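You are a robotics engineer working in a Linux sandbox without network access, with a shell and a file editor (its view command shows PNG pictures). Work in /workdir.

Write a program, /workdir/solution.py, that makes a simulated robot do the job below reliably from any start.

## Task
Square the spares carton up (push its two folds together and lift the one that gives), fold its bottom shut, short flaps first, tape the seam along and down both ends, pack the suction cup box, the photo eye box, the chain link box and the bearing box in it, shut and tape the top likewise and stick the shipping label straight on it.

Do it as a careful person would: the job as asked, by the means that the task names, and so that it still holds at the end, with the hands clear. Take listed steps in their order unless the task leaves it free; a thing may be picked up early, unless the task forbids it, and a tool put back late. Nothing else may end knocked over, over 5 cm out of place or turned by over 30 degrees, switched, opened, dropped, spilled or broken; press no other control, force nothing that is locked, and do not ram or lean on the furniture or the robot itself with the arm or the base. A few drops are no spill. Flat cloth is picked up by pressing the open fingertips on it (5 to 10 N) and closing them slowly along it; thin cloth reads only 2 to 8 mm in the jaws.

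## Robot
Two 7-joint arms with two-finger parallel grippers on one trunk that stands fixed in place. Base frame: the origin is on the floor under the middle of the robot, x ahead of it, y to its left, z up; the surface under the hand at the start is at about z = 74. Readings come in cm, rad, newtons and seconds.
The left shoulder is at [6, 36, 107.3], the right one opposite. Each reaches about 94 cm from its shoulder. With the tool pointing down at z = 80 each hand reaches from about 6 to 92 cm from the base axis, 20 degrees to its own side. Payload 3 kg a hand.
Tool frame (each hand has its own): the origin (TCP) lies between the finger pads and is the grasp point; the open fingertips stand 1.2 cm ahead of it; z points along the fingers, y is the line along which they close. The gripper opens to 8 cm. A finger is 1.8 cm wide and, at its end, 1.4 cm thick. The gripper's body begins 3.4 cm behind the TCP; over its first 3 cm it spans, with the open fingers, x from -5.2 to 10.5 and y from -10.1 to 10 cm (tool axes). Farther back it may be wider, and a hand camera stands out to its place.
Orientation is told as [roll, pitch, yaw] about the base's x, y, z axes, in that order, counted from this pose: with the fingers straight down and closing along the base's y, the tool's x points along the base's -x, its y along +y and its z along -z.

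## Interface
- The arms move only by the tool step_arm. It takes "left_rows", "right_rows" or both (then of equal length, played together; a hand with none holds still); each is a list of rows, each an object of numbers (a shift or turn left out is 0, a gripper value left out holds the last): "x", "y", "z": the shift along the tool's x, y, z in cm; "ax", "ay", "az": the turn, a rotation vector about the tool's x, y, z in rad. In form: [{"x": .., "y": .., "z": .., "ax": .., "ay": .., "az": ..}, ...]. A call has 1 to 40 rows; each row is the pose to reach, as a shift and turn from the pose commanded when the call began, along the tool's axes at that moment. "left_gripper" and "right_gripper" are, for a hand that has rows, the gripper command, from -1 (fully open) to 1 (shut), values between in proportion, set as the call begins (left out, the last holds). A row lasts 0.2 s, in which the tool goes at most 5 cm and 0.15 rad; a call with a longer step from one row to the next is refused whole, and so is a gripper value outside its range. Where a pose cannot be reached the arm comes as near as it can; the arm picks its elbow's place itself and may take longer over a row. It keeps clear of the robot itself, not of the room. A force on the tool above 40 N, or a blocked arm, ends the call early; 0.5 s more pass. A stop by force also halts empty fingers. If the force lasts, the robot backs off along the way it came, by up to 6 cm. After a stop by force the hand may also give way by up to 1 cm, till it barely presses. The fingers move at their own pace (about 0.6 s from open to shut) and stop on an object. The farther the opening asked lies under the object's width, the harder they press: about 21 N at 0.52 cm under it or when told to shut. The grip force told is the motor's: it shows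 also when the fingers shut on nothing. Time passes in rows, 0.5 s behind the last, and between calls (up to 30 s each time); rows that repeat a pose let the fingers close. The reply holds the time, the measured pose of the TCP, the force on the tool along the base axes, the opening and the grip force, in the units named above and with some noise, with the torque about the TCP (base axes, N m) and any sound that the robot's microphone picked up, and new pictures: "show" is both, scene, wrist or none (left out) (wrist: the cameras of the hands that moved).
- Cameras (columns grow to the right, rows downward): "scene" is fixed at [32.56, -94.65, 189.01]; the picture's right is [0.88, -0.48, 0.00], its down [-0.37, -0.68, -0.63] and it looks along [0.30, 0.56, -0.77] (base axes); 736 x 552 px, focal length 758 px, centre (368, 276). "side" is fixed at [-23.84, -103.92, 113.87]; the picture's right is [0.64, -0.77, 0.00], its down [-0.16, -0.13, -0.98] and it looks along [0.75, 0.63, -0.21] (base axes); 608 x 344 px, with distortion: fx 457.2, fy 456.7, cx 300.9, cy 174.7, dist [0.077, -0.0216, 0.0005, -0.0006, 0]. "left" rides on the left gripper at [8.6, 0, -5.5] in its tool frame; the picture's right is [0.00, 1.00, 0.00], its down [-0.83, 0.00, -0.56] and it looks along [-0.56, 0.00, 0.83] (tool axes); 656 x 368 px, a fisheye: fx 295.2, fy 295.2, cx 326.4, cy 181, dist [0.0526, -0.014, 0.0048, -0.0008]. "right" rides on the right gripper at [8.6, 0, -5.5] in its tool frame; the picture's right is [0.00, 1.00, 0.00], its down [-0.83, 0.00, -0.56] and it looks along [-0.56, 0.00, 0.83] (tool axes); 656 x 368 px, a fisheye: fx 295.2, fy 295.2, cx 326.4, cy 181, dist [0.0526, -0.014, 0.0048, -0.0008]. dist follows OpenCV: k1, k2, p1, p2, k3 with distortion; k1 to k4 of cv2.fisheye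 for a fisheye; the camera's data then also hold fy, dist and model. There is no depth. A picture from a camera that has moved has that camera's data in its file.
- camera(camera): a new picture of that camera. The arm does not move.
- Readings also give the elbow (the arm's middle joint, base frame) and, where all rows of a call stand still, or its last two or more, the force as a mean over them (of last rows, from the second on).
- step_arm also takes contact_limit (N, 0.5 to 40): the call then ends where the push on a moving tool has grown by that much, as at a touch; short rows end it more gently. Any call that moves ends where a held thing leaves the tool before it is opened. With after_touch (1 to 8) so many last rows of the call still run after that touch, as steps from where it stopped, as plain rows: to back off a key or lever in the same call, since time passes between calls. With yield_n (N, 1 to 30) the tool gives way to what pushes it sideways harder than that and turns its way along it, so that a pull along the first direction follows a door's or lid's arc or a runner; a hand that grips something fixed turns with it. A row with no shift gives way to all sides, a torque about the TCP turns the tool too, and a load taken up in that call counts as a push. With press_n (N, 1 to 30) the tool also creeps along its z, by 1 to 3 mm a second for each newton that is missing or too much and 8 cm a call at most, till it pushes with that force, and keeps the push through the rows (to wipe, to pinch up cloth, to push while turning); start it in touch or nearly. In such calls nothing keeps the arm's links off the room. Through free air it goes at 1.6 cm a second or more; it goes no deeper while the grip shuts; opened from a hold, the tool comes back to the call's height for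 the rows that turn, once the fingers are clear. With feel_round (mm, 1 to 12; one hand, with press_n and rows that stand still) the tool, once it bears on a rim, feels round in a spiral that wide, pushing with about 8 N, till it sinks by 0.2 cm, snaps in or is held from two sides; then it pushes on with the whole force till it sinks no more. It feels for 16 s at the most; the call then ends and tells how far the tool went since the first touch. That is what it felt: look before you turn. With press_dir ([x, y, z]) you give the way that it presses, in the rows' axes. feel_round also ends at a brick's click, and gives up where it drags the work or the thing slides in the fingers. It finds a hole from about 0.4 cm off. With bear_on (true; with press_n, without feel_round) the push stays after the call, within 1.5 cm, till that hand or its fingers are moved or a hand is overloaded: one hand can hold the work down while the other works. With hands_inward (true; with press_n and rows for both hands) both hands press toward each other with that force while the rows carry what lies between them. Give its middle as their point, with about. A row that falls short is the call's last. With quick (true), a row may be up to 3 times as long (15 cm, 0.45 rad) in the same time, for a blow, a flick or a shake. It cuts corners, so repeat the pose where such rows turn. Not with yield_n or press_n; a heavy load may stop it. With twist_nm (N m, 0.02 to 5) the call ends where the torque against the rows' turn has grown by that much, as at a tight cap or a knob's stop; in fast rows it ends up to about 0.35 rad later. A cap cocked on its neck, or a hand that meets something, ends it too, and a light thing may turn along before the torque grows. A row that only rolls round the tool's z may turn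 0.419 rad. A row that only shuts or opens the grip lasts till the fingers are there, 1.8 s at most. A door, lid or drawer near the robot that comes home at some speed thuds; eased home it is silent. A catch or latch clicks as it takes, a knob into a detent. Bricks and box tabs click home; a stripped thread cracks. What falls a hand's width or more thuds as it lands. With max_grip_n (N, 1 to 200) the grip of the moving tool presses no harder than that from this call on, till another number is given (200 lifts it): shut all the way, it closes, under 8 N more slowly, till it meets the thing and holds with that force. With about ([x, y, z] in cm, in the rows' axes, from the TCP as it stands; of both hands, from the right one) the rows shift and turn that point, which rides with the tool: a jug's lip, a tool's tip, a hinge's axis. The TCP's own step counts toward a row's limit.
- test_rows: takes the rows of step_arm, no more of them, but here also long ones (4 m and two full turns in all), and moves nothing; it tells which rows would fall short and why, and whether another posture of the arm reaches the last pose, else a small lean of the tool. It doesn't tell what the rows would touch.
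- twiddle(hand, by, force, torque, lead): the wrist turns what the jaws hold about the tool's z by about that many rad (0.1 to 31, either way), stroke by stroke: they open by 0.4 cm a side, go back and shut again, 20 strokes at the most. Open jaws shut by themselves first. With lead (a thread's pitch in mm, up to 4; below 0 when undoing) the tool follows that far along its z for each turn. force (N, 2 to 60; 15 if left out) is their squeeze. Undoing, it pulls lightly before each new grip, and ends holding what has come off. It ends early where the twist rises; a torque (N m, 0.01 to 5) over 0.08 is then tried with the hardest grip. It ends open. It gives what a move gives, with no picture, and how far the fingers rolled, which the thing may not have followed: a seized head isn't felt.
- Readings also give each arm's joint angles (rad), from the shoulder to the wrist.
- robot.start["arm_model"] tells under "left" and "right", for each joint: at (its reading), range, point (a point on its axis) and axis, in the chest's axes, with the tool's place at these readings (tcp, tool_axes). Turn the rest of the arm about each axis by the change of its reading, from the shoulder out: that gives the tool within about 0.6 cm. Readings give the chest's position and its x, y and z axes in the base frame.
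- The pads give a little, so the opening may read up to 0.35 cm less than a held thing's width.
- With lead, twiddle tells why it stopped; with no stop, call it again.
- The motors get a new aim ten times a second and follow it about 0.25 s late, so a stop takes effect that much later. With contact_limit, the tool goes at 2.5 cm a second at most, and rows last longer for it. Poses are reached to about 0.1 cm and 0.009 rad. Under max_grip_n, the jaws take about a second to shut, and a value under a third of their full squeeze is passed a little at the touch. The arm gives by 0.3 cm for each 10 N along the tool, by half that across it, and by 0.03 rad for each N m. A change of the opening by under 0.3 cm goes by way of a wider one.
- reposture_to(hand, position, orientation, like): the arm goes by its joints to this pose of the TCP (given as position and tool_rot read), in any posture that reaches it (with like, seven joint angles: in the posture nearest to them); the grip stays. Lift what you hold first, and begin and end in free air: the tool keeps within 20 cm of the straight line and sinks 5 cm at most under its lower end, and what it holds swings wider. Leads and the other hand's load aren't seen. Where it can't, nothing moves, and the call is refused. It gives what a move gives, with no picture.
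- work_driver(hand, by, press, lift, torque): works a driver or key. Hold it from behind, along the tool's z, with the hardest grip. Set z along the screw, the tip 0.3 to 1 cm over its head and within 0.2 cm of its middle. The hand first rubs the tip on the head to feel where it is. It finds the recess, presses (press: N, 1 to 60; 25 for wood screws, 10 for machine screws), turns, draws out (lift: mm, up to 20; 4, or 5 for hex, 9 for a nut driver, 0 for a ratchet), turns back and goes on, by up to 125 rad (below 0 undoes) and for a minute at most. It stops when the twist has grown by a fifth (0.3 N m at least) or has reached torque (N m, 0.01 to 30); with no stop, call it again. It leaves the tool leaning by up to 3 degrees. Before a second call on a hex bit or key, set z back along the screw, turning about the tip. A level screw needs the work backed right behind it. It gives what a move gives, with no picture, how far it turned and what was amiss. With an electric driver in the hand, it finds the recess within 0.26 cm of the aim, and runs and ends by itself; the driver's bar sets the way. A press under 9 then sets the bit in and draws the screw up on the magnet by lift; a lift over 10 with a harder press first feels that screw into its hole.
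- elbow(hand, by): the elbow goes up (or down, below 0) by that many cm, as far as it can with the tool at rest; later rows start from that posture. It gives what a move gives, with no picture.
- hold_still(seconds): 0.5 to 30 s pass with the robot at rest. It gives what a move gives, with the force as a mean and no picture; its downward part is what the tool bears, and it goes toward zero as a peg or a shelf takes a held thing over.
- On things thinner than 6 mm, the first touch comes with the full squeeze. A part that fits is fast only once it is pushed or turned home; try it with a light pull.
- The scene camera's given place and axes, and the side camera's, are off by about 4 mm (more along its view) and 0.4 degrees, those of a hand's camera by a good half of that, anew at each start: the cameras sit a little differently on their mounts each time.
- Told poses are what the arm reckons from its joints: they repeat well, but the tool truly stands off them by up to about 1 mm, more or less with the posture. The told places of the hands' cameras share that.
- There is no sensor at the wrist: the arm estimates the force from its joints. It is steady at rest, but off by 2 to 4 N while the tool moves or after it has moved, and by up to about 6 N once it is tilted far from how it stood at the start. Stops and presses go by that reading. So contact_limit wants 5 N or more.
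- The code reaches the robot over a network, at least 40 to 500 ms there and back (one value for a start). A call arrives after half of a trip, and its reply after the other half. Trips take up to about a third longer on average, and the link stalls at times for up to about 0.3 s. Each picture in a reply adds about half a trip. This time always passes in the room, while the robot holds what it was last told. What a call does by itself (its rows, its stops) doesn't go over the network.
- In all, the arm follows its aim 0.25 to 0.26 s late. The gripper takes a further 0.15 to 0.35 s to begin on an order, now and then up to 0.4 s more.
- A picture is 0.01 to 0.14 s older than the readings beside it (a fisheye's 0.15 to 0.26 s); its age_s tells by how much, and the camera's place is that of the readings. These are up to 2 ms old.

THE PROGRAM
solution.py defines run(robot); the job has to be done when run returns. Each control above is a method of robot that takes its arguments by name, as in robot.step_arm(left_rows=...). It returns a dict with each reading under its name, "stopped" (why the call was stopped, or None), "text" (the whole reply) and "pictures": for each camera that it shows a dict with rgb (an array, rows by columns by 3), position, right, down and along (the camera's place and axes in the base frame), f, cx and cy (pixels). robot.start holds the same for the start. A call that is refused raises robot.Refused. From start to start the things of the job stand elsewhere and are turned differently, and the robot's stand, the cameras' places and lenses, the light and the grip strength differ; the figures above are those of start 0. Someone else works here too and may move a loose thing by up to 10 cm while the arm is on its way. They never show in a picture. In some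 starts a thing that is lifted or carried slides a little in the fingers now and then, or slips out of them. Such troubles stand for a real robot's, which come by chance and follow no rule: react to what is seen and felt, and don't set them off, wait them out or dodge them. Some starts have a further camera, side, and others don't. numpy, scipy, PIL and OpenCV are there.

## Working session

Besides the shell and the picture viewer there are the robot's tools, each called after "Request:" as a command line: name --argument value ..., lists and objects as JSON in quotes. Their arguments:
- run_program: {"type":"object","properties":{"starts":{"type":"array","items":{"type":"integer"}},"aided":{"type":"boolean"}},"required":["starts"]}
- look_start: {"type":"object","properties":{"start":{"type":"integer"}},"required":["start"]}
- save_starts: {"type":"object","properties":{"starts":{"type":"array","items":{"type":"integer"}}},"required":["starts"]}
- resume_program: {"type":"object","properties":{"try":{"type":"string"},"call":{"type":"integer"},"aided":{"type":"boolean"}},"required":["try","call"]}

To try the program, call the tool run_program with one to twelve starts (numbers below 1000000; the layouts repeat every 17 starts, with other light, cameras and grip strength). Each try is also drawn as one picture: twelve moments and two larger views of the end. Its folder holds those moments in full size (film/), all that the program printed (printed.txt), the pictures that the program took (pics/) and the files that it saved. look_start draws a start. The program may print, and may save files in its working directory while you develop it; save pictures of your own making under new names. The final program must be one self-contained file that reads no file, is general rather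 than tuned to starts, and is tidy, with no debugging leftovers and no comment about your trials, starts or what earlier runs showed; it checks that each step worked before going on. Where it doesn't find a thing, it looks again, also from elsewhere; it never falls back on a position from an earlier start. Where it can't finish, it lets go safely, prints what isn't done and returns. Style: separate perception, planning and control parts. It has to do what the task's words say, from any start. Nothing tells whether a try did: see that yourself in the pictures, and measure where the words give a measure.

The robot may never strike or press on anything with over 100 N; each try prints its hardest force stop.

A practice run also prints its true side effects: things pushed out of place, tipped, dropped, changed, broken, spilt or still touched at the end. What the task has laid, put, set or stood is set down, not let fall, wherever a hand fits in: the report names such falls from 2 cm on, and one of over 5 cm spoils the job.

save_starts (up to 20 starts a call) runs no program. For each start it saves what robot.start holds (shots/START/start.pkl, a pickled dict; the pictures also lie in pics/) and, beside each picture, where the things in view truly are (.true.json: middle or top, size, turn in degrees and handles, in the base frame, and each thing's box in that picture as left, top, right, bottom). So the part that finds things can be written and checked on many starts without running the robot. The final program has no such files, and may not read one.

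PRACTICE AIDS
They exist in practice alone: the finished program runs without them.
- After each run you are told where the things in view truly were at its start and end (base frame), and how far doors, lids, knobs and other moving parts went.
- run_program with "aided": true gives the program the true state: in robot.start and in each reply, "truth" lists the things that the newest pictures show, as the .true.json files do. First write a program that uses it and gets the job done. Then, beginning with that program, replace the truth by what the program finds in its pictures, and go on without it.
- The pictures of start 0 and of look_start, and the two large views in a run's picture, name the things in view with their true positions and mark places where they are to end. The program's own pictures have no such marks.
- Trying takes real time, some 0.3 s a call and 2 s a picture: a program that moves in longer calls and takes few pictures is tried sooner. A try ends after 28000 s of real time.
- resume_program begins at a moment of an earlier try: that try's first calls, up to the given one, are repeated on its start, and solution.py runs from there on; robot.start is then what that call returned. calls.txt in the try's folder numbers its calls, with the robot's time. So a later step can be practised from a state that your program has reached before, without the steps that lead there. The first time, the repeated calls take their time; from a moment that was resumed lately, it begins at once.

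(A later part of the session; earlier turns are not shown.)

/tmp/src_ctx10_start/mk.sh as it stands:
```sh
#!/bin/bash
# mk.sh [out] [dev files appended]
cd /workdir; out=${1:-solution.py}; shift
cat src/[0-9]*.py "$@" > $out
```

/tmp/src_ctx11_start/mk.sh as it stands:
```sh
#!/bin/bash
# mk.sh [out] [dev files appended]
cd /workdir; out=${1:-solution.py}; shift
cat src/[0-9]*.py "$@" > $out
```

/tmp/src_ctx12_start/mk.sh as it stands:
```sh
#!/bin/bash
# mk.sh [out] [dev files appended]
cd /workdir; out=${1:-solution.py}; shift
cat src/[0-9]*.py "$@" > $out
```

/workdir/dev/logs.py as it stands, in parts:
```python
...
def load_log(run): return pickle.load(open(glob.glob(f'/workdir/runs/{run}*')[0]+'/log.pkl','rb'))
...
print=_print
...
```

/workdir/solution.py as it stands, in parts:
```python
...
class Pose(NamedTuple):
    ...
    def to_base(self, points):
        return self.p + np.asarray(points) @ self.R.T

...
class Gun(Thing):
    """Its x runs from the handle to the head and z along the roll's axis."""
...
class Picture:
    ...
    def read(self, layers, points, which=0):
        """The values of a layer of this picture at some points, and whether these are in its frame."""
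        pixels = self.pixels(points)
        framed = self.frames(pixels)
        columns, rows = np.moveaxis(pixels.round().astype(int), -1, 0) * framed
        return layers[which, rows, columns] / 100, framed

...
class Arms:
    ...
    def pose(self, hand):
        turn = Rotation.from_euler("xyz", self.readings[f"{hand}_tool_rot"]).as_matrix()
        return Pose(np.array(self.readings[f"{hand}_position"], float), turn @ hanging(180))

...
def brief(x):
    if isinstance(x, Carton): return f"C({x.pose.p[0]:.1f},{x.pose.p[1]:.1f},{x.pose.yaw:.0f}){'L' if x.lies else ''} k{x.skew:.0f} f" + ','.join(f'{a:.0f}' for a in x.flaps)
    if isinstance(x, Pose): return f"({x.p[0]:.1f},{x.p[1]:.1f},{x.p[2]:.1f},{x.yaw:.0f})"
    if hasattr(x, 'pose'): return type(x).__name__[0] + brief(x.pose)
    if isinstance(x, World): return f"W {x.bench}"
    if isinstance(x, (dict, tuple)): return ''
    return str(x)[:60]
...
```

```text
truly, at the start (base frame, cm): spares carton middle [71.6, -32.7, 74.2], turned -95.0 degrees; suction cup box middle [59.7, -3.7, 75.8], turned -122.0 degrees; spares carton inside top [67.2, -32.3, 81.8], turned -95.0 degrees; photo eye box middle [62.1, 14.6, 75.5], turned -163.0 degrees; chain link box middle [70.0, -10.8, 75.3], turned -137.0 degrees; bearing box middle [69.0, -1.0, 75.7], turned -164.0 degrees; shipping label middle [83.6, -5.0, 81.5], turned -96.0 degrees; spares carton front bottom flap middle [62.7, -31.9, 74.2], turned to 0.0 degrees (shut 90.0, open 0.0); spares carton left bottom flap middle [63.4, -28.5, 74.8], turned to 0.0 degrees (shut 90.0, open 0.0); spares carton back bottom flap middle [61.5, -46.9, 75.1], turned to 0.0 degrees (shut 90.0, open 0.0); label feeder middle [86.2, -5.2, 77.7], turned -96.0 degrees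; spares carton right bottom flap middle [61.6, -50.4, 74.4], turned to -0.0 degrees (shut 90.0, open 0.0); spares carton left wall middle [71.9, -29.2, 74.8], turned to 2.0 degrees (shut 90.0, open 0.0); spares carton back wall middle [70.3, -47.6, 75.1], turned to 178.0 degrees (shut 90.0, open 0.0); spares carton right wall middle [70.1, -51.1, 74.4], turned to 2.0 degrees (shut 90.0, open 0.0); spares carton left top flap middle [80.4, -29.9, 74.8], turned to 0.0 degrees (shut 90.0, open 0.0)
truly, at the end (base frame, cm): spares carton middle [59.4, -19.8, 86.6], turned -60.0 degrees; suction cup box middle [62.5, 25.0, 75.8], turned -90.0 degrees; spares carton inside top [66.0, -16.0, 91.1], turned -60.0 degrees; photo eye box middle [81.9, 25.0, 75.5], turned 179.0 degrees; chain link box middle [78.9, 17.6, 75.3], turned -179.0 degrees; bearing box middle [71.5, 25.0, 75.7], turned 179.0 degrees; shipping label middle [83.6, -5.0, 81.5], turned -96.0 degrees; spares carton right bottom flap middle [69.7, -22.3, 91.3], turned to 90.0 degrees (shut 90.0, open 0.0); spares carton front bottom flap middle [62.7, -17.9, 91.7], turned to 90.3 degrees (shut 90.0, open 0.0); spares carton back bottom flap middle [69.4, -14.0, 91.7], turned to 90.3 degrees (shut 90.0, open 0.0); spares carton right wall middle [71.6, -25.6, 86.6], turned to 89.9 degrees (shut 90.0, open 0.0); spares carton left bottom flap middle [62.3, -9.6, 91.3], turned to 90.0 degrees (shut 90.0, open 0.0); spares carton back wall middle [72.7, -12.1, 86.6], turned to 90.1 degrees (shut 90.0, open 0.0); spares carton right top flap middle [71.5, -25.5, 78.2], turned to 3.2 degrees (shut 90.0, open 0.0); spares carton left wall middle [60.4, -6.3, 86.6], turned to 89.9 degrees (shut 90.0, open 0.0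); spares carton front top flap middle [59.4, -19.8, 77.8], turned to 0.8 degrees (shut 90.0, open 0.0)
truly, parts that move: spares carton front bottom flap turns from 90 (shut) to 0 (open) degrees: 0 at the start, -1.1 to 90.3 on the way, 90.3 at the end; spares carton left bottom flap turns from 90 (shut) to 0 (open) degrees: 0 at the start, -4.4 to 122 on the way, 90 at the end; spares carton back bottom flap turns from 90 (shut) to 0 (open) degrees: 0 at the start, -9.6 to 90.3 on the way, 90.3 at the end; spares carton right bottom flap turns from 90 (shut) to 0 (open) degrees: -0 at the start, -5.6 to 124.1 on the way, 90 at the end; spares carton left wall turns from 90 (shut) to 0 (open) degrees: 2 at the start, 2 to 135 on the way, 89.9 at the end; spares carton back wall turns from 90 (shut) to 0 (open) degrees: 178 at the start, 45 to 178 on the way, 90.1 at the end; spares carton right wall turns from 90 (shut) to 0 (open) degrees: 2 at the start, 2 to 135 on the way, 89.9 at the end; spares carton left top flap turns from 90 (shut) to 0 (open) degrees: 0 at the start, -1.1 to 0 on the way, -0.9 at the end
805 use_gun:2490 go:2178  [ 48.  42. 114.] [ 66. -41.  96.]
[759] GUN [ 62. -34.] h118 a2 take
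  [782] TROUBLE s4 the arms find no way to the work < experiment:2805 use_gun:2490 go:2178  [ 48.  42. 114.] [ 66. -41.  96.]
[835] GUN [ 62. -34.] h119 a2 take
  [860] TROUBLE s4 the arms find no way to the work < tape:2441 use_gun:2490 go:2178  [ 48.  42. 114.] [ 66. -41.  96.]
  [897] is_taped False [0.  0.2 0. ]
[913] GUN [ 62. -33.] h119 a2 take
  [937] TROUBLE s4 the arms find no way to the work < tape:2441 use_gun:2490 go:2178  [ 48.  42. 114.] [ 66. -41.  96.]
  [973] is_taped False [0.  0.2 0. ]
[990] GUN [ 62. -33.] h120 a2 take
  [1014] TROUBLE s4 the arms find no way to the work < tape:2441 use_gun:2490 go:2178  [ 48.  42. 114.] [ 66. -41.  96.]
  [1054] is_taped False [0.   0.15 0.  ]
[1072] GUN [ 62. -33.] h121 a2 take
  [1096] TROUBLE s4 the arms find no way to the work < tape:2441 use_gun:2490 go:2178  [ 48.  42. 114.] [ 66. -40.  96.]
  [1134] is_taped False [0.  0.2 0. ]
[1151] GUN [ 62. -33.] h122 a2 take
[1189] GUN let go at [ 73. -38. 113.] [-0.2 -0.9  0.5]
  [1210] find_gun G(63.5,-57.9,76.9,-63) e0.4 roller[ 0.3  0.3 -0.7] OFF
  [1219] is_taped False [0.  0.2 0. ]
[1235] GUN [ 63. -54.] h115 a1 relay
[1289] GUN [ 68. -57.] h-30 a0 take
  [1366] heard snap, thud
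  [1366] TROUBLE s4 stopped in row 16 (right hand): the held thing left the tool < tape:2441 use_gun:2504 _rt:2796 roll:2517 [ 64. -12.  93.] [ 74. -29. 115.]
  [1398] is_taped False [0.   0.15 0.  ]
[1415] GUN [ 94. -44.] h120 a0 slide
[1449] GUN [ 89. -44.] h122 a0 slide
[1479] GUN [ 80. -43.] h122 a0 slide
[1510] GUN [ 71. -43.] h122 a0 relay
[1569] GUN [ 68. -57.] h-30 a0 take
  [1591] TROUBLE s4 stopped in row 8 (right hand): the held thing left the tool < take_gun:2458 taking_gun:1313 [ 54.  -8. 117.] [ 56. -52.  86.]
[1609] GUN [ 68. -57.] h-30 a0 take
  [1656] track_carton None 
  [1656] TROUBLE s4 the carton has been moved < tape:2441 use_gun:2501  [ 63. -12. 109.] [ 84. -46. 109.]
  [1705] is_taped False [0.  0.1 0. ]
[1757] GUN [ 89. -61.] h27 a0 take
[1906] GUN let go at [ 47.   1. 100.] [-0.2 -0.2  1. ]
  [1908] heard thud
  [1955] find_gun None  7s
  [1987] find_gun None  10s
  [2044] find_gun None  9s
  [2061] find_gun None  8s
  [2092] find_gun None  8s
  [2145] find_gun None  11s
  [2145] TROUBLE s4 a thing is not to be seen < experiment:2809 tidy_gun:2483 take_gun:2452  [ 48.  42. 114.] [ 68. -27. 104.]
FAILED clock 2159 calls 1102 pics 161 real 3085 cpu 447 MB 389

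start 55: the program ran to its end; ended at 965 s after 518 calls; force stops 1, the hardest at 40 N; side effects: none; picture: runs/058_start55/film.png
truly, at the start (base frame, cm): spares carton middle [65.0, -32.3, 74.2], turned -77.0 degrees; suction cup box middle [61.8, -3.1, 75.8], turned 52.0 degrees; spares carton inside top [60.7, -33.3, 81.8], turned -77.0 degrees; photo eye box middle [77.1, -10.5, 75.5], turned -20.0 degrees; chain link box middle [67.0, 15.4, 75.3], turned 35.0 degrees; bearing box middle [77.6, 1.2, 75.7], turned 12.0 degrees; shipping label middle [87.0, 3.6, 81.5], turned -92.0 degrees; spares carton left bottom flap middle [55.9, -30.8, 74.8], turned to 0.0 degrees (shut 90.0, open 0.0); spares carton front bottom flap middle [56.4, -34.3, 74.2], turned to 0.0 degrees (shut 90.0, open 0.0); spares carton left wall middle [64.2, -28.9, 74.8], turned to 2.0 degrees (shut 90.0, open 0.0); spares carton back bottom flap middle [59.8, -48.9, 75.1], turned to 0.0 degrees (shut 90.0, open 0.0); spares carton right bottom flap middle [61.0, -52.2, 74.4], turned to -0.0 degrees (shut 90.0, open 0.0); spares carton back wall middle [68.5, -46.9, 75.1], turned to 178.0 degrees (shut 90.0, open 0.0); spares carton left top flap middle [72.5, -26.9, 74.8], turned to 0.0 degrees (shut 90.0, open 0.0); spares carton right wall middle [69.3, -50.3, 74.4], turned to 2.0 degrees (shut 90.0, open 0.0); spares carton front top flap middle [73.7, -30.2, 74.2], turned to 0.0 degrees (shut 90.0, open 0.0)
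truly, at the end (base frame, cm): spares carton middle [67.6, -18.2, 86.6], turned -38.0 degrees; suction cup box middle [61.0, 25.0, 75.8], turned 90.0 degrees; spares carton inside top [72.3, -12.2, 91.1], turned -38.0 degrees; photo eye box middle [79.1, 17.5, 75.5], turned 1.0 degrees; chain link box middle [79.1, 25.0, 75.3], turned 0.0 degrees; bearing box middle [70.0, 25.0, 75.7], turned 1.0 degrees; shipping label middle [87.0, 3.6, 81.5], turned -92.0 degrees; spares carton front bottom flap middle [69.4, -15.8, 94.1], turned to 52.1 degrees (shut 90.0, open 0.0); spares carton left bottom flap middle [66.4, -7.6, 91.5], turned to 87.2 degrees (shut 90.0, open 0.0); spares carton right bottom flap middle [78.1, -16.7, 91.5], turned to 87.2 degrees (shut 90.0, open 0.0); spares carton back bottom flap middle [75.1, -8.5, 94.1], turned to 52.2 degrees (shut 90.0, open 0.0); spares carton left wall middle [63.4, -5.3, 86.6], turned to 89.9 degrees (shut 90.0, open 0.0); spares carton right wall middle [81.1, -19.0, 86.6], turned to 89.9 degrees (shut 90.0, open 0.0); spares carton back wall middle [77.0, -6.1, 86.6], turned to 90.1 degrees (shut 90.0, open 0.0); spares carton left top flap middle [63.4, -5.2, 78.2], turned to -1.2 degrees (shut 90.0, open 0.0); spares carton right top flap middle [81.0, -19.0, 78.2], turned to 1.3 degrees (shut 90.0, open 0.0)
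truly, parts that move: spares carton left bottom flap turns from 90 (shut) to 0 (open) degrees: 0 at the start, -6.2 to 120.8 on the way, 87.2 at the end; spares carton front bottom flap turns from 90 (shut) to 0 (open) degrees: 0 at the start, -1.4 to 90.3 on the way, 52.1 at the end; spares carton left wall turns from 90 (shut) to 0 (open) degrees: 2 at the start, 2 to 135 on the way, 89.9 at the end; spares carton back bottom flap turns from 90 (shut) to 0 (open) degrees: 0 at the start, -9.8 to 90.3 on the way, 52.2 at the end; spares carton right bottom flap turns from 90 (shut) to 0 (open) degrees: -0 at the start, -4.1 to 122.5 on the way, 87.2 at the end; spares carton back wall turns from 90 (shut) to 0 (open) degrees: 178 at the start, 45 to 178 on the way, 90.1 at the end; spares carton left top flap turns from 90 (shut) to 0 (open) degrees: 0 at the start, -1.3 to 0 on the way, -1.2 at the end; spares carton right wall turns from 90 (shut) to 0 (open) degrees: 2 at the start, 2 to 135 on the way, 89.9 at the end
[533] GUN [ 83. -65.] h30 a0 take
  [585] heard thud
  [585] TROUBLE s4 stopped in row 11 (right hand): the held thing left the tool < experiment:2805 use_gun:2504 _rt:2796 roll:2517 [ 64. -12.  93.] [ 83. -46. 101.]
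[636] GUN [ 83. -34.] h148 a0 slide
  [652] TROUBLE s4 stopped in row 3 (right hand): the force on the tool passed its limit at 40 N (the readings are from after the < take_gun:2458 sliding_box:1478 [ 54.  -8. 117.] [ 84. -34.  81.]
[665] GUN [ 83. -34.] h148 a0 slide
[695] GUN [ 75. -38.] h147 a0 slide
[724] GUN [ 66. -41.] h147 a0 relay
[782] GUN [ 68. -56.] h-30 a0 take
[810] GUN let go at [ 73. -44.  99.] [-0.2 -0.4  0.9]
  [812] heard thud
  [838] TROUBLE s4 the arms find no way to the work < work:2314 close_in:2199 go_to_start:2188  [ 54.  -7. 117.] [ 67. -30. 117.]
  [854] TROUBLE s4 the arms find no way to the work < work:2314 close_in:2199 go_to_start:2188  [ 58.  -9. 117.] [ 73. -27. 117.]
  [865] TROUBLE s4 the arms find no way to the work < work:2314 close_in:2199 go_to_start:2188  [ 58.  -9. 117.] [ 73. -27. 117.]
  [878] TROUBLE s4 the arms find no way to the work < work:2314 close_in:2199 go_to_start:2188  [ 58.  -9. 117.] [ 73. -27. 117.]
  [891] TROUBLE s4 the arms find no way to the work < work:2314 close_in:2199 go_to_start:2188  [ 58.  -9. 117.] [ 73. -27. 117.]
  [903] TROUBLE s4 the arms find no way to the work < work:2314 close_in:2199 go_to_start:2188  [ 58.  -9. 117.] [ 73. -27. 117.]
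  [917] TROUBLE s4 the arms find no way to the work < work:2314 close_in:2199 go_to_start:2188  [ 58.  -9. 117.] [ 73. -27. 117.]
  [930] TROUBLE s4 the arms find no way to the work < work:2314 close_in:2199 go_to_start:2188  [ 58.  -9. 117.] [ 73. -27. 117.]
  [942] TROUBLE s4 the arms find no way to the work < work:2314 close_in:2199 go_to_start:2188  [ 58.  -9. 117.] [ 73. -27. 117.]
  [956] TROUBLE s4 the carton does not come out as it should < experiment:2807 work:2319  [ 58.  -9. 117.] [ 73. -27. 117.]
FAILED clock 965 calls 518 pics 81 real 1479 cpu 233 MB 381

start 57: the program ran to its end; ended at 1684 s after 845 calls; force stops 0; side effects: none; picture: runs/058_start57/film.png
truly, at the start (base frame, cm): spares carton middle [67.6, -36.3, 74.2], turned -94.0 degrees; suction cup box middle [93.6, -24.8, 75.8], turned 33.0 degrees; spares carton inside top [63.2, -36.0, 81.8], turned -94.0 degrees; photo eye box middle [66.1, -2.1, 75.5], turned 112.0 degrees; chain link box middle [74.7, -15.6, 75.3], turned -135.0 degrees; bearing box middle [64.0, -13.1, 75.7], turned -52.0 degrees; shipping label middle [85.9, -7.2, 81.5], turned -100.0 degrees; spares carton back bottom flap middle [57.8, -50.7, 75.1], turned to 0.0 degrees (shut 90.0, open 0.0); spares carton right bottom flap middle [57.9, -54.2, 74.4], turned to -0.0 degrees (shut 90.0, open 0.0); spares carton front bottom flap middle [58.7, -35.7, 74.2], turned to 0.0 degrees (shut 90.0, open 0.0); spares carton back wall middle [66.6, -51.2, 75.1], turned to 178.0 degrees (shut 90.0, open 0.0); spares carton left bottom flap middle [59.4, -32.2, 74.8], turned to 0.0 degrees (shut 90.0, open 0.0); spares carton right wall middle [66.4, -54.8, 74.4], turned to 2.0 degrees (shut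 90.0, open 0.0); spares carton left wall middle [67.8, -32.8, 74.8], turned to 2.0 degrees (shut 90.0, open 0.0); spares carton back top flap middle [75.5, -51.8, 75.1], turned to 0.0 degrees (shut 90.0, open 0.0); spares carton right top flap middle [74.9, -55.3, 74.4], turned to -0.0 degrees (shut 90.0, open 0.0)
truly, at the end (base frame, cm): spares carton middle [59.4, -19.7, 86.6], turned -60.0 degrees; suction cup box middle [77.6, 13.1, 75.8], turned 0.0 degrees; spares carton inside top [66.0, -15.9, 91.1], turned -60.0 degrees; photo eye box middle [82.1, 20.5, 75.5], turned 179.0 degrees; chain link box middle [61.1, 20.6, 75.3], turned -180.0 degrees; bearing box middle [71.5, 20.7, 75.7], turned -90.0 degrees; shipping label middle [85.9, -7.2, 81.5], turned -100.0 degrees; spares carton right bottom flap middle [69.7, -22.3, 91.3], turned to 90.0 degrees (shut 90.0, open 0.0); spares carton right wall middle [71.6, -25.6, 86.6], turned to 90.0 degrees (shut 90.0, open 0.0); spares carton back bottom flap middle [69.4, -14.0, 91.7], turned to 90.3 degrees (shut 90.0, open 0.0); red tape gun middle [99.1, -27.0, 76.7], turned -121.0 degrees; spares carton front bottom flap middle [62.7, -17.8, 91.7], turned to 90.3 degrees (shut 90.0, open 0.0); spares carton right top flap middle [71.6, -25.5, 78.2], turned to 1.1 degrees (shut 90.0, open 0.0); spares carton back wall middle [72.7, -12.0, 86.6], turned to 90.0 degrees (shut 90.0, open 0.0); spares carton left bottom flap middle [62.3, -9.5, 91.3], turned to 90.0 degrees (shut 90.0, open 0.0); leaflet middle [109.1, -52.5, 87.3], turned -99.0 degrees
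truly, parts that move: spares carton back bottom flap turns from 90 (shut) to 0 (open) degrees: 0 at the start, -10 to 90.3 on the way, 90.3 at the end; spares carton right bottom flap turns from 90 (shut) to 0 (open) degrees: -0 at the start, -4.4 to 123.9 on the way, 90 at the end; spares carton front bottom flap turns from 90 (shut) to 0 (open) degrees: 0 at the start, -1.5 to 90.3 on the way, 90.3 at the end; spares carton back wall turns from 90 (shut) to 0 (open) degrees: 178 at the start, 45 to 178 on the way, 90 at the end; spares carton left bottom flap turns from 90 (shut) to 0 (open) degrees: 0 at the start, -5.5 to 118.5 on the way, 90 at the end; spares carton right wall turns from 90 (shut) to 0 (open) degrees: 2 at the start, 2 to 135 on the way, 90 at the end; spares carton left wall turns from 90 (shut) to 0 (open) degrees: 2 at the start, 2 to 135 on the way, 90 at the end; spares carton back top flap turns from 90 (shut) to 0 (open) degrees: 0 at the start, -0.1 to 1.4 on the way, 1.4 at the end
  [211] TROUBLE s1 the left hand does not hold what it should < shift:2365 take:2353 taking_box:1449 [77.  9. 76.] [ 54. -56. 110.]
[658] GUN [ 78. -68.] h16 a0 take
[714] GUN let go at [ 79. -38.  88.] [-0.5 -0.8  0. ]
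[764] GUN [ 80. -46.] h132 a3 topple
[794] GUN [ 69. -58.] h164 a1 slide
[825] GUN [ 61. -54.] h166 a1 relay
[877] GUN [ 68. -56.] h-29 a0 take
[912] GUN let go at [ 71. -39. 115.] [-0.5 -0.7  0.4]
[957] GUN [ 80. -58.] h34 a0 take
[1010] GUN let go at [ 79. -38.  88.] [-0.5 -0.8  0. ]
[1065] GUN [ 80. -45.] h146 a3 topple
[1104] GUN [ 87. -36.] h121 a0 slide
[1142] GUN [ 78. -37.] h121 a0 slide
[1173] GUN [ 69. -39.] h123 a0 relay
[1232] GUN [ 68. -56.] h-30 a0 take
  [1284] track_carton None 
  [1284] TROUBLE s4 the carton has been moved < tape:2441 use_gun:2501  [ 63. -11. 109.] [ 83. -46. 109.]
  [1331] is_taped False [0.   0.95 0.  ]
[1390] GUN [ 78. -68.] h16 a0 take
[1544] GUN let go at [ 73. -28. 126.] [-0.2  0.9  0.2]
  [1551] heard thud
  [1561] find_gun None  8s
  [1619] is_taped False [1. 1. 0.]
[1675] GUN [ 96. -30.] h-119 a1
  [1675] TROUBLE s4 the tape gun lies where it cannot be taken < experiment:2809 tape:2439 take_gun:2455  [ 48.  42. 114.] [ 86. -34. 105.]
FAILED clock 1684 calls 845 pics 113 real 2436 cpu 322 MB 391

start 61: the program ran to its end; ended at 942 s after 482 calls; force stops 0; side effects: spares gun on the floor; picture: runs/058_start61/film.png
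truly, at the start (base frame, cm): spares carton middle [69.0, -26.5, 74.2], turned -84.0 degrees; suction cup box middle [70.6, -3.1, 75.8], turned -108.0 degrees; spares carton inside top [64.6, -27.0, 81.8], turned -84.0 degrees; photo eye box middle [73.4, 20.1, 75.5], turned -110.0 degrees; chain link box middle [91.0, -12.3, 75.3], turned 51.0 degrees; bearing box middle [58.4, -9.2, 75.7], turned -30.0 degrees; shipping label middle [89.5, 3.2, 81.5], turned -117.0 degrees; spares carton front bottom flap middle [60.2, -27.4, 74.2], turned to 0.0 degrees (shut 90.0, open 0.0); spares carton left bottom flap middle [60.2, -23.9, 74.8], turned to 0.0 degrees (shut 90.0, open 0.0); spares carton back bottom flap middle [61.8, -42.3, 75.1], turned to 0.0 degrees (shut 90.0, open 0.0); spares carton left wall middle [68.7, -23.0, 74.8], turned to 2.0 degrees (shut 90.0, open 0.0); spares carton right bottom flap middle [62.5, -45.8, 74.4], turned to -0.0 degrees (shut 90.0, open 0.0); spares carton back wall middle [70.6, -41.4, 75.1], turned to 178.0 degrees (shut 90.0, open 0.0); spares carton right wall middle [71.0, -44.9, 74.4], turned to 2.0 degrees (shut 90.0, open 0.0); spares carton left top flap middle [77.1, -22.1, 74.8], turned to 0.0 degrees (shut 90.0, open 0.0); spares carton front top flap middle [77.9, -25.5, 74.2], turned to 0.0 degrees (shut 90.0, open 0.0)
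truly, at the end (base frame, cm): spares carton middle [59.0, -19.1, 86.6], turned -60.0 degrees; suction cup box middle [79.0, 31.0, 75.8], turned -90.0 degrees; spares carton inside top [65.7, -15.3, 91.1], turned -60.0 degrees; photo eye box middle [73.4, 20.1, 75.5], turned -110.0 degrees; chain link box middle [61.1, 31.0, 75.3], turned 1.0 degrees; bearing box middle [71.5, 30.9, 75.7], turned 0.0 degrees; shipping label middle [89.5, 3.2, 81.5], turned -117.0 degrees; spares carton right bottom flap middle [69.3, -21.7, 91.5], turned to 87.2 degrees (shut 90.0, open 0.0); spares carton front bottom flap middle [61.7, -17.6, 94.0], turned to 52.5 degrees (shut 90.0, open 0.0); spares carton back bottom flap middle [69.7, -13.0, 94.0], turned to 52.5 degrees (shut 90.0, open 0.0); spares carton right wall middle [71.2, -25.0, 86.6], turned to 89.9 degrees (shut 90.0, open 0.0); spares carton left bottom flap middle [62.1, -8.9, 91.5], turned to 87.2 degrees (shut 90.0, open 0.0); spares carton back wall middle [72.4, -11.5, 86.6], turned to 90.1 degrees (shut 90.0, open 0.0); spares carton right top flap middle [71.2, -25.0, 78.2], turned to 1.5 degrees (shut 90.0, open 0.0); spares carton left wall middle [60.2, -5.6, 86.6], turned to 89.9 degrees (shut 90.0, open 0.0); spares carton front top flap middle [59.1, -19.1, 77.8], turned to 1.2 degrees (shut 90.0, open 0.0)
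truly, parts that move: spares carton front bottom flap turns from 90 (shut) to 0 (open) degrees: 0 at the start, -1.5 to 90.3 on the way, 52.5 at the end; spares carton left bottom flap turns from 90 (shut) to 0 (open) degrees: 0 at the start, -4.6 to 122.3 on the way, 87.2 at the end; spares carton back bottom flap turns from 90 (shut) to 0 (open) degrees: 0 at the start, -9.9 to 90.3 on the way, 52.5 at the end; spares carton left wall turns from 90 (shut) to 0 (open) degrees: 2 at the start, 2 to 135 on the way, 89.9 at the end; spares carton right bottom flap turns from 90 (shut) to 0 (open) degrees: -0 at the start, -5.8 to 122.2 on the way, 87.2 at the end; spares carton back wall turns from 90 (shut) to 0 (open) degrees: 178 at the start, 45 to 178 on the way, 90.1 at the end; spares carton right wall turns from 90 (shut) to 0 (open) degrees: 2 at the start, 2 to 135 on the way, 89.9 at the end; spares carton left top flap turns from 90 (shut) to 0 (open) degrees: 0 at the start, -1.2 to 0 on the way, -1.1 at the end
[589] GUN [ 82. -63.] h8 a0 take
[646] GUN let go at [ 78. -38.  88.] [-0.5 -0.8  0. ]
[696] GUN [ 80. -45.] h128 a3 topple
[728] GUN [ 67. -58.] h168 a1 slide
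  [758] find_gun G(62.1,-56.1,76.9,-14) e0.3 roller[ 0.  -0.6 -0.7] OFF
[758] GUN [ 59. -54.] h166 a1 relay
[812] GUN [ 68. -56.] h-29 a0 take
[842] GUN let go at [ 73. -45. 101.] [-0.2 -0.5  0.9]
  [843] heard thud
  [845] heard thud, thud
  [858] find_gun None 
  [882] find_gun None 
  [928] find_gun None  9s
  [928] TROUBLE s4 a thing is not to be seen < experiment:2806 return_gun:2470 look_at_gun:2294  [ 48.  42. 114.] [ 68. -27. 104.]
FAILED clock 942 calls 482 pics 72 real 1390 cpu 173 MB 387

start 63: the program ran to its end; ended at 1354 s after 679 calls; force stops 0; side effects: spares gun on the floor; picture: runs/058_start63/film.png
truly, at the start (base frame, cm): spares carton middle [69.3, -21.0, 74.2], turned -80.0 degrees; suction cup box middle [65.7, -3.1, 75.8], turned -90.0 degrees; spares carton inside top [64.9, -21.7, 81.8], turned -80.0 degrees; photo eye box middle [78.6, 3.0, 75.5], turned -105.0 degrees; chain link box middle [69.3, 21.4, 75.3], turned 32.0 degrees; bearing box middle [69.9, 12.5, 75.7], turned -33.0 degrees; shipping label middle [88.7, 11.7, 81.5], turned -107.0 degrees; spares carton front bottom flap middle [60.6, -22.5, 74.2], turned to 0.0 degrees (shut 90.0, open 0.0); spares carton back bottom flap middle [63.1, -37.2, 75.1], turned to 0.0 degrees (shut 90.0, open 0.0); spares carton left bottom flap middle [60.4, -18.9, 74.8], turned to 0.0 degrees (shut 90.0, open 0.0); spares carton right bottom flap middle [64.0, -40.6, 74.4], turned to -0.0 degrees (shut 90.0, open 0.0); spares carton back wall middle [71.8, -35.8, 75.1], turned to 178.0 degrees (shut 90.0, open 0.0); spares carton left wall middle [68.8, -17.5, 74.8], turned to 2.0 degrees (shut 90.0, open 0.0); spares carton right wall middle [72.4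, -39.3, 74.4], turned to 2.0 degrees (shut 90.0, open 0.0); label feeder middle [91.2, 10.9, 77.7], turned -107.0 degrees; spares carton left top flap middle [77.1, -16.1, 74.8], turned to 0.0 degrees (shut 90.0, open 0.0)
truly, at the end (base frame, cm): spares carton middle [59.7, -19.9, 86.6], turned -60.0 degrees; suction cup box middle [67.5, 31.0, 75.8], turned -90.0 degrees; spares carton inside top [66.3, -16.0, 91.1], turned -60.0 degrees; photo eye box middle [82.4, 31.0, 75.5], turned 180.0 degrees; chain link box middle [69.3, 21.4, 75.3], turned 32.0 degrees; bearing box middle [69.9, 12.5, 75.7], turned -33.0 degrees; shipping label middle [88.7, 11.7, 81.5], turned -107.0 degrees; spares carton right bottom flap middle [70.1, -22.4, 91.3], turned to 90.0 degrees (shut 90.0, open 0.0); spares carton front bottom flap middle [63.0, -18.0, 91.7], turned to 90.3 degrees (shut 90.0, open 0.0); spares carton back bottom flap middle [69.7, -14.1, 91.7], turned to 90.3 degrees (shut 90.0, open 0.0); spares carton right wall middle [72.0, -25.7, 86.6], turned to 89.8 degrees (shut 90.0, open 0.0); spares carton left bottom flap middle [62.6, -9.7, 91.3], turned to 90.0 degrees (shut 90.0, open 0.0); spares carton back wall middle [73.0, -12.2, 86.6], turned to 90.2 degrees (shut 90.0, open 0.0); spares carton right top flap middle [72.0, -25.7, 78.2], turned to 0.6 degrees (shut 90.0, open 0.0); spares carton left wall middle [60.7, -6.4, 86.6], turned to 89.8 degrees (shut 90.0, open 0.0); spares carton front top flap middle [59.8, -19.9, 77.8], turned to 0.8 degrees (shut 90.0, open 0.0)
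truly, parts that move: spares carton front bottom flap turns from 90 (shut) to 0 (open) degrees: 0 at the start, -1.5 to 90.3 on the way, 90.3 at the end; spares carton back bottom flap turns from 90 (shut) to 0 (open) degrees: 0 at the start, -9.8 to 90.3 on the way, 90.3 at the end; spares carton left bottom flap turns from 90 (shut) to 0 (open) degrees: 0 at the start, -4.9 to 121.9 on the way, 90 at the end; spares carton right bottom flap turns from 90 (shut) to 0 (open) degrees: -0 at the start, -4.7 to 120.3 on the way, 90 at the end; spares carton back wall turns from 90 (shut) to 0 (open) degrees: 178 at the start, 45 to 178 on the way, 90.2 at the end; spares carton left wall turns from 90 (shut) to 0 (open) degrees: 2 at the start, 2 to 135 on the way, 89.8 at the end; spares carton right wall turns from 90 (shut) to 0 (open) degrees: 2 at the start, 2 to 135 on the way, 89.8 at the end; spares carton left top flap turns from 90 (shut) to 0 (open) degrees: 0 at the start, -1.2 to 0 on the way, -0.3 at the end
[500] GUN [ 89. -54.] h34 a0 take
[551] GUN let go at [ 79. -38.  88.] [-0.5 -0.8  0. ]
[604] GUN [ 81. -45.] h147 a3 topple
[641] GUN [ 88. -36.] h130 a0 slide
[677] GUN [ 79. -38.] h130 a0 slide
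[708] GUN [ 70. -40.] h131 a0 relay
[766] GUN [ 73. -56.] h-30 a0 take
[798] GUN let go at [ 70. -54. 101.] [-0.8  0.1  0.6]
  [800] heard thud
[876] GUN [ 81. -44.] h-144 a1 slide
[906] GUN [ 74. -49.] h-144 a1 slide
[936] GUN [ 67. -54.] h-144 a1 relay
[988] GUN [ 74. -57.] h-31 a0 take
[1034] GUN let go at [ 72. -29. 115.] [-0.2 -0.8  0.6]
  [1036] heard thud
[1082] GUN [ 97. -48.] h-21 a0 take
[1238] GUN let go at [ 46.  -1. 107.] [-0.8 -0.1  0.6]
  [1240] heard thud
  [1258] find_gun None  6s
  [1288] find_gun None  8s
  [1338] find_gun None  11s
  [1338] TROUBLE s4 a thing is not to be seen < experiment:2809 tape:2442 return_gun:2470  [ 48.  42. 114.] [ 68. -27. 104.]
FAILED clock 1354 calls 679 pics 94 real 2021 cpu 267 MB 380

start 66: the program ran to its end; ended at 1437 s after 708 calls; force stops 0; side effects: none; picture: runs/058_start66/film.png
truly, at the start (base frame, cm): spares carton middle [72.5, -34.5, 74.2], turned -90.0 degrees; suction cup box middle [61.5, -14.0, 75.8], turned -87.0 degrees; spares carton inside top [68.0, -34.5, 81.8], turned -90.0 degrees; photo eye box middle [77.0, -3.1, 75.5], turned 131.0 degrees; chain link box middle [90.2, -25.6, 75.3], turned -20.0 degrees; bearing box middle [76.6, -16.6, 75.7], turned 97.0 degrees; shipping label middle [86.5, -9.0, 81.5], turned -90.0 degrees; spares carton back bottom flap middle [63.6, -49.5, 75.1], turned to 0.0 degrees (shut 90.0, open 0.0); spares carton right bottom flap middle [64.0, -53.0, 74.4], turned to -0.0 degrees (shut 90.0, open 0.0); spares carton front bottom flap middle [63.6, -34.5, 74.2], turned to 0.0 degrees (shut 90.0, open 0.0); spares carton left bottom flap middle [64.0, -31.0, 74.8], turned to 0.0 degrees (shut 90.0, open 0.0); spares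 carton back wall middle [72.5, -49.5, 75.1], turned to 178.0 degrees (shut 90.0, open 0.0); spares carton right wall middle [72.5, -53.0, 74.4], turned to 2.0 degrees (shut 90.0, open 0.0); spares carton left wall middle [72.5, -31.0, 74.8], turned to 2.0 degrees (shut 90.0, open 0.0)
truly, at the end (base frame, cm): spares carton middle [55.5, -11.3, 86.6], turned -60.0 degrees; suction cup box middle [71.5, 20.6, 75.8], turned -90.0 degrees; spares carton inside top [62.1, -7.4, 91.1], turned -60.0 degrees; photo eye box middle [81.9, 20.5, 75.5], turned 180.0 degrees; chain link box middle [76.1, 11.5, 75.3], turned 0.0 degrees; bearing box middle [64.0, 22.0, 75.7], turned 90.0 degrees; shipping label middle [86.5, -9.0, 81.5], turned -90.0 degrees; spares carton front bottom flap middle [58.1, -9.7, 94.0], turned to 52.3 degrees (shut 90.0, open 0.0); spares carton back bottom flap middle [66.1, -5.0, 94.0], turned to 52.3 degrees (shut 90.0, open 0.0); spares carton left bottom flap middle [58.4, -1.0, 91.5], turned to 87.1 degrees (shut 90.0, open 0.0); spares carton right bottom flap middle [65.8, -13.7, 91.5], turned to 87.2 degrees (shut 90.0, open 0.0); spares carton right wall middle [67.8, -17.0, 86.6], turned to 89.9 degrees (shut 90.0, open 0.0); spares carton left wall middle [56.5, 2.3, 86.6], turned to 89.9 degrees (shut 90.0, open 0.0); red tape gun middle [80.6, -28.6, 76.9], turned 134.0 degrees; spares carton back wall middle [68.7, -3.5, 86.6], turned to 90.1 degrees (shut 90.0, open 0.0); spares carton right top flap middle [67.7, -17.0, 78.2], turned to 1.1 degrees (shut 90.0, open 0.0)
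truly, parts that move: spares carton back bottom flap turns from 90 (shut) to 0 (open) degrees: 0 at the start, -9.7 to 90.3 on the way, 52.3 at the end; spares carton right bottom flap turns from 90 (shut) to 0 (open) degrees: -0 at the start, -5.1 to 122.4 on the way, 87.2 at the end; spares carton front bottom flap turns from 90 (shut) to 0 (open) degrees: 0 at the start, -1.3 to 90.3 on the way, 52.3 at the end; spares carton left bottom flap turns from 90 (shut) to 0 (open) degrees: 0 at the start, -5.2 to 122.2 on the way, 87.1 at the end; spares carton back wall turns from 90 (shut) to 0 (open) degrees: 178 at the start, 45 to 178 on the way, 90.1 at the end; spares carton right wall turns from 90 (shut) to 0 (open) degrees: 2 at the start, 2 to 135 on the way, 89.9 at the end; spares carton left wall turns from 90 (shut) to 0 (open) degrees: 2 at the start, 2 to 135 on the way, 89.9 at the end; spares carton right top flap turns from 90 (shut) to 0 (open) degrees: -0 at the start, -0 to 1.5 on the way, 1.1 at the end
  [336] track_carton C(72.7,-41.3,0)L k2 f0,0,0,0 e0.7/0/0 OFF C(72.5,-42.0,0)L k2 f0,0,0,0
[661] GUN [ 79. -74.] h11 a0 take
  [687] TROUBLE s4 stopped (right hand): the held thing left the tool < experiment:2805 use_gun:2490 go:2176  [ 54.  -8. 117.] [ 78. -55. 104.]
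[735] GUN [ 87. -40.] h120 a0 slide
[763] GUN [ 78. -40.] h120 a0 slide
[793] GUN [ 68. -41.] h120 a0 relay
[851] GUN [ 68. -56.] h-30 a0 take
[884] GUN let go at [ 73. -40. 108.] [-0.5 -0.8  0.4]
  [890] heard thud
  [976] find_gun G(76.7,-47.9,76.9,-92) e0.3 roller[-0.1 -0.4 -0.7] OFF 8s
[976] GUN [ 78. -44.] h88 a1 relay
[1036] GUN [ 68. -56.] h-30 a0 take
[1099] GUN let go at [ 78. -37.  88.] [-0.5 -0.8  0. ]
[1154] GUN [ 81. -43.] h142 a3 topple
[1186] GUN [ 74. -55.] h169 a1 slide
  [1217] find_gun G(68.9,-55.1,76.9,-11) e0.4 roller[ 0.3 -0.2 -0.7] OFF 5s
[1217] GUN [ 66. -54.] h169 a1 relay
[1271] GUN [ 68. -57.] h-29 a0 take
  [1335] TROUBLE s4 stopped in row 16 (right hand): the held thing left the tool < tape:2441 use_gun:2504 _rt:2796 roll:2517 [ 63. -11.  93.] [ 82. -43.  96.]
  [1369] is_taped False [0.   0.15 0.  ]
[1386] GUN [ 72. -36.] h160 a3 topple
[1427] GUN [ 77. -27.] h134 a0
  [1427] TROUBLE s4 the tape gun lies where it cannot be taken < experiment:2809 tape:2439 take_gun:2455  [ 53.  -6. 117.] [ 67. -37. 107.]
FAILED clock 1437 calls 708 pics 97 real 2060 cpu 271 MB 386
```

```bash
cd /workdir; export OMP_NUM_THREADS=1; sed -n 1476,1480p solution.py; cat > /tmp/t.py <<'EOF'
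exec(open('/workdir/dev/logs.py').read())
for r in ('058_start66','058_start55','058_start57'):
    L=load_log(r); s,n,a,k,o=[e for e in L if e[1]=='find_gun'][-1]; w=a[1]; w.gun=o
    print(r,brief(w.carton),brief(o),o.pose.to_base(Gun.ROLL),brief(w.feeder),[brief(e[4]) for e in L if e[1]=='find_carton'][-2:])
    pickle.dump(w,open(f'/tmp/w{r[-2:]}.pkl','wb'))
EOF
python3 /tmp/t.py; grep -n "GUN\|TROUBLE\|heard" runs/058_start54/lines.txt | head -8 | cut -c1-170; grep -A3 -B3 " 133[0-2]\.[0-9]" runs/058_start36/calls.txt | cut -c1-220 | head -12
```

```text
    return [stroke(on_top(box, 3, back=9), gap=max(gap, 3.0)),
            stroke(on_top(box, 3), on_top(box, 0.6), gap=gap, speed=8),
            stroke(on_top(box), press=-push * UP, dwell=1.4),
            stroke(on_top(place), press=-push * UP, speed=3),
            stroke(on_top(place, 3), on_top(place, 3, back=9))]
058_start66 C(65.1,-14.6,30) k90 f50,87,53,85 G(80.6,-28.6,76.9,134) [ 77.48 -26.58  76.9 ] F(86.4,-9.0,81.5,0) ['C(65.3,-14.8,31) k90 f50,87,53,-12', 'C(65.1,-14.6,30) k90 f50,87,53,85']
058_start55 C(65.8,-15.7,30) k90 f51,87,53,85 G(66.4,-57.7,76.9,55) [ 67.79 -54.21  76.9 ] F(86.9,3.5,81.5,-2) ['C(72.3,-12.2,52) k91 f51,86,55,87', 'C(72.3,-12.2,52) k91 f52,86,55,87']
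058_start57 C(65.9,-16.0,30) k90 f90,90,90,90 G(99.0,-26.8,76.9,61) [ 96.45 -29.55  76.9 ] F(85.9,-7.3,81.5,-10) ['C(58.2,-7.7,66) k90 f90,90,90,90', 'C(65.9,-16.0,30) k90 f90,90,90,90']
26:[538] GUN [ 89. -61.] h26 a0 take
29:[591] GUN let go at [ 78. -39.  88.] [-0.5 -0.8  0. ]
35:[682] GUN [ 62. -34.] h117 a2 take
36:  [707] TROUBLE s4 the arms find no way to the work < experiment:2805 use_gun:2490 go:2178  [ 48.  42. 114.] [ 66. -41.  96.]
40:[759] GUN [ 62. -34.] h118 a2 take
41:  [782] TROUBLE s4 the arms find no way to the work < experiment:2805 use_gun:2490 go:2178  [ 48.  42. 114.] [ 66. -41.  96.]
45:[835] GUN [ 62. -34.] h119 a2 take
46:  [860] TROUBLE s4 the arms find no way to the work < tape:2441 use_gun:2490 go:2178  [ 48.  42. 114.] [ 66. -41.  96.]
624 1325.5 s reposture_to
625 1327.1 s step_arm
626 1328.0 s step_arm
627 1330.3 s step_arm
628 1331.5 s step_arm
629 1333.0 s step_arm
630 1334.9 s step_arm
631 1338.0 s step_arm
```

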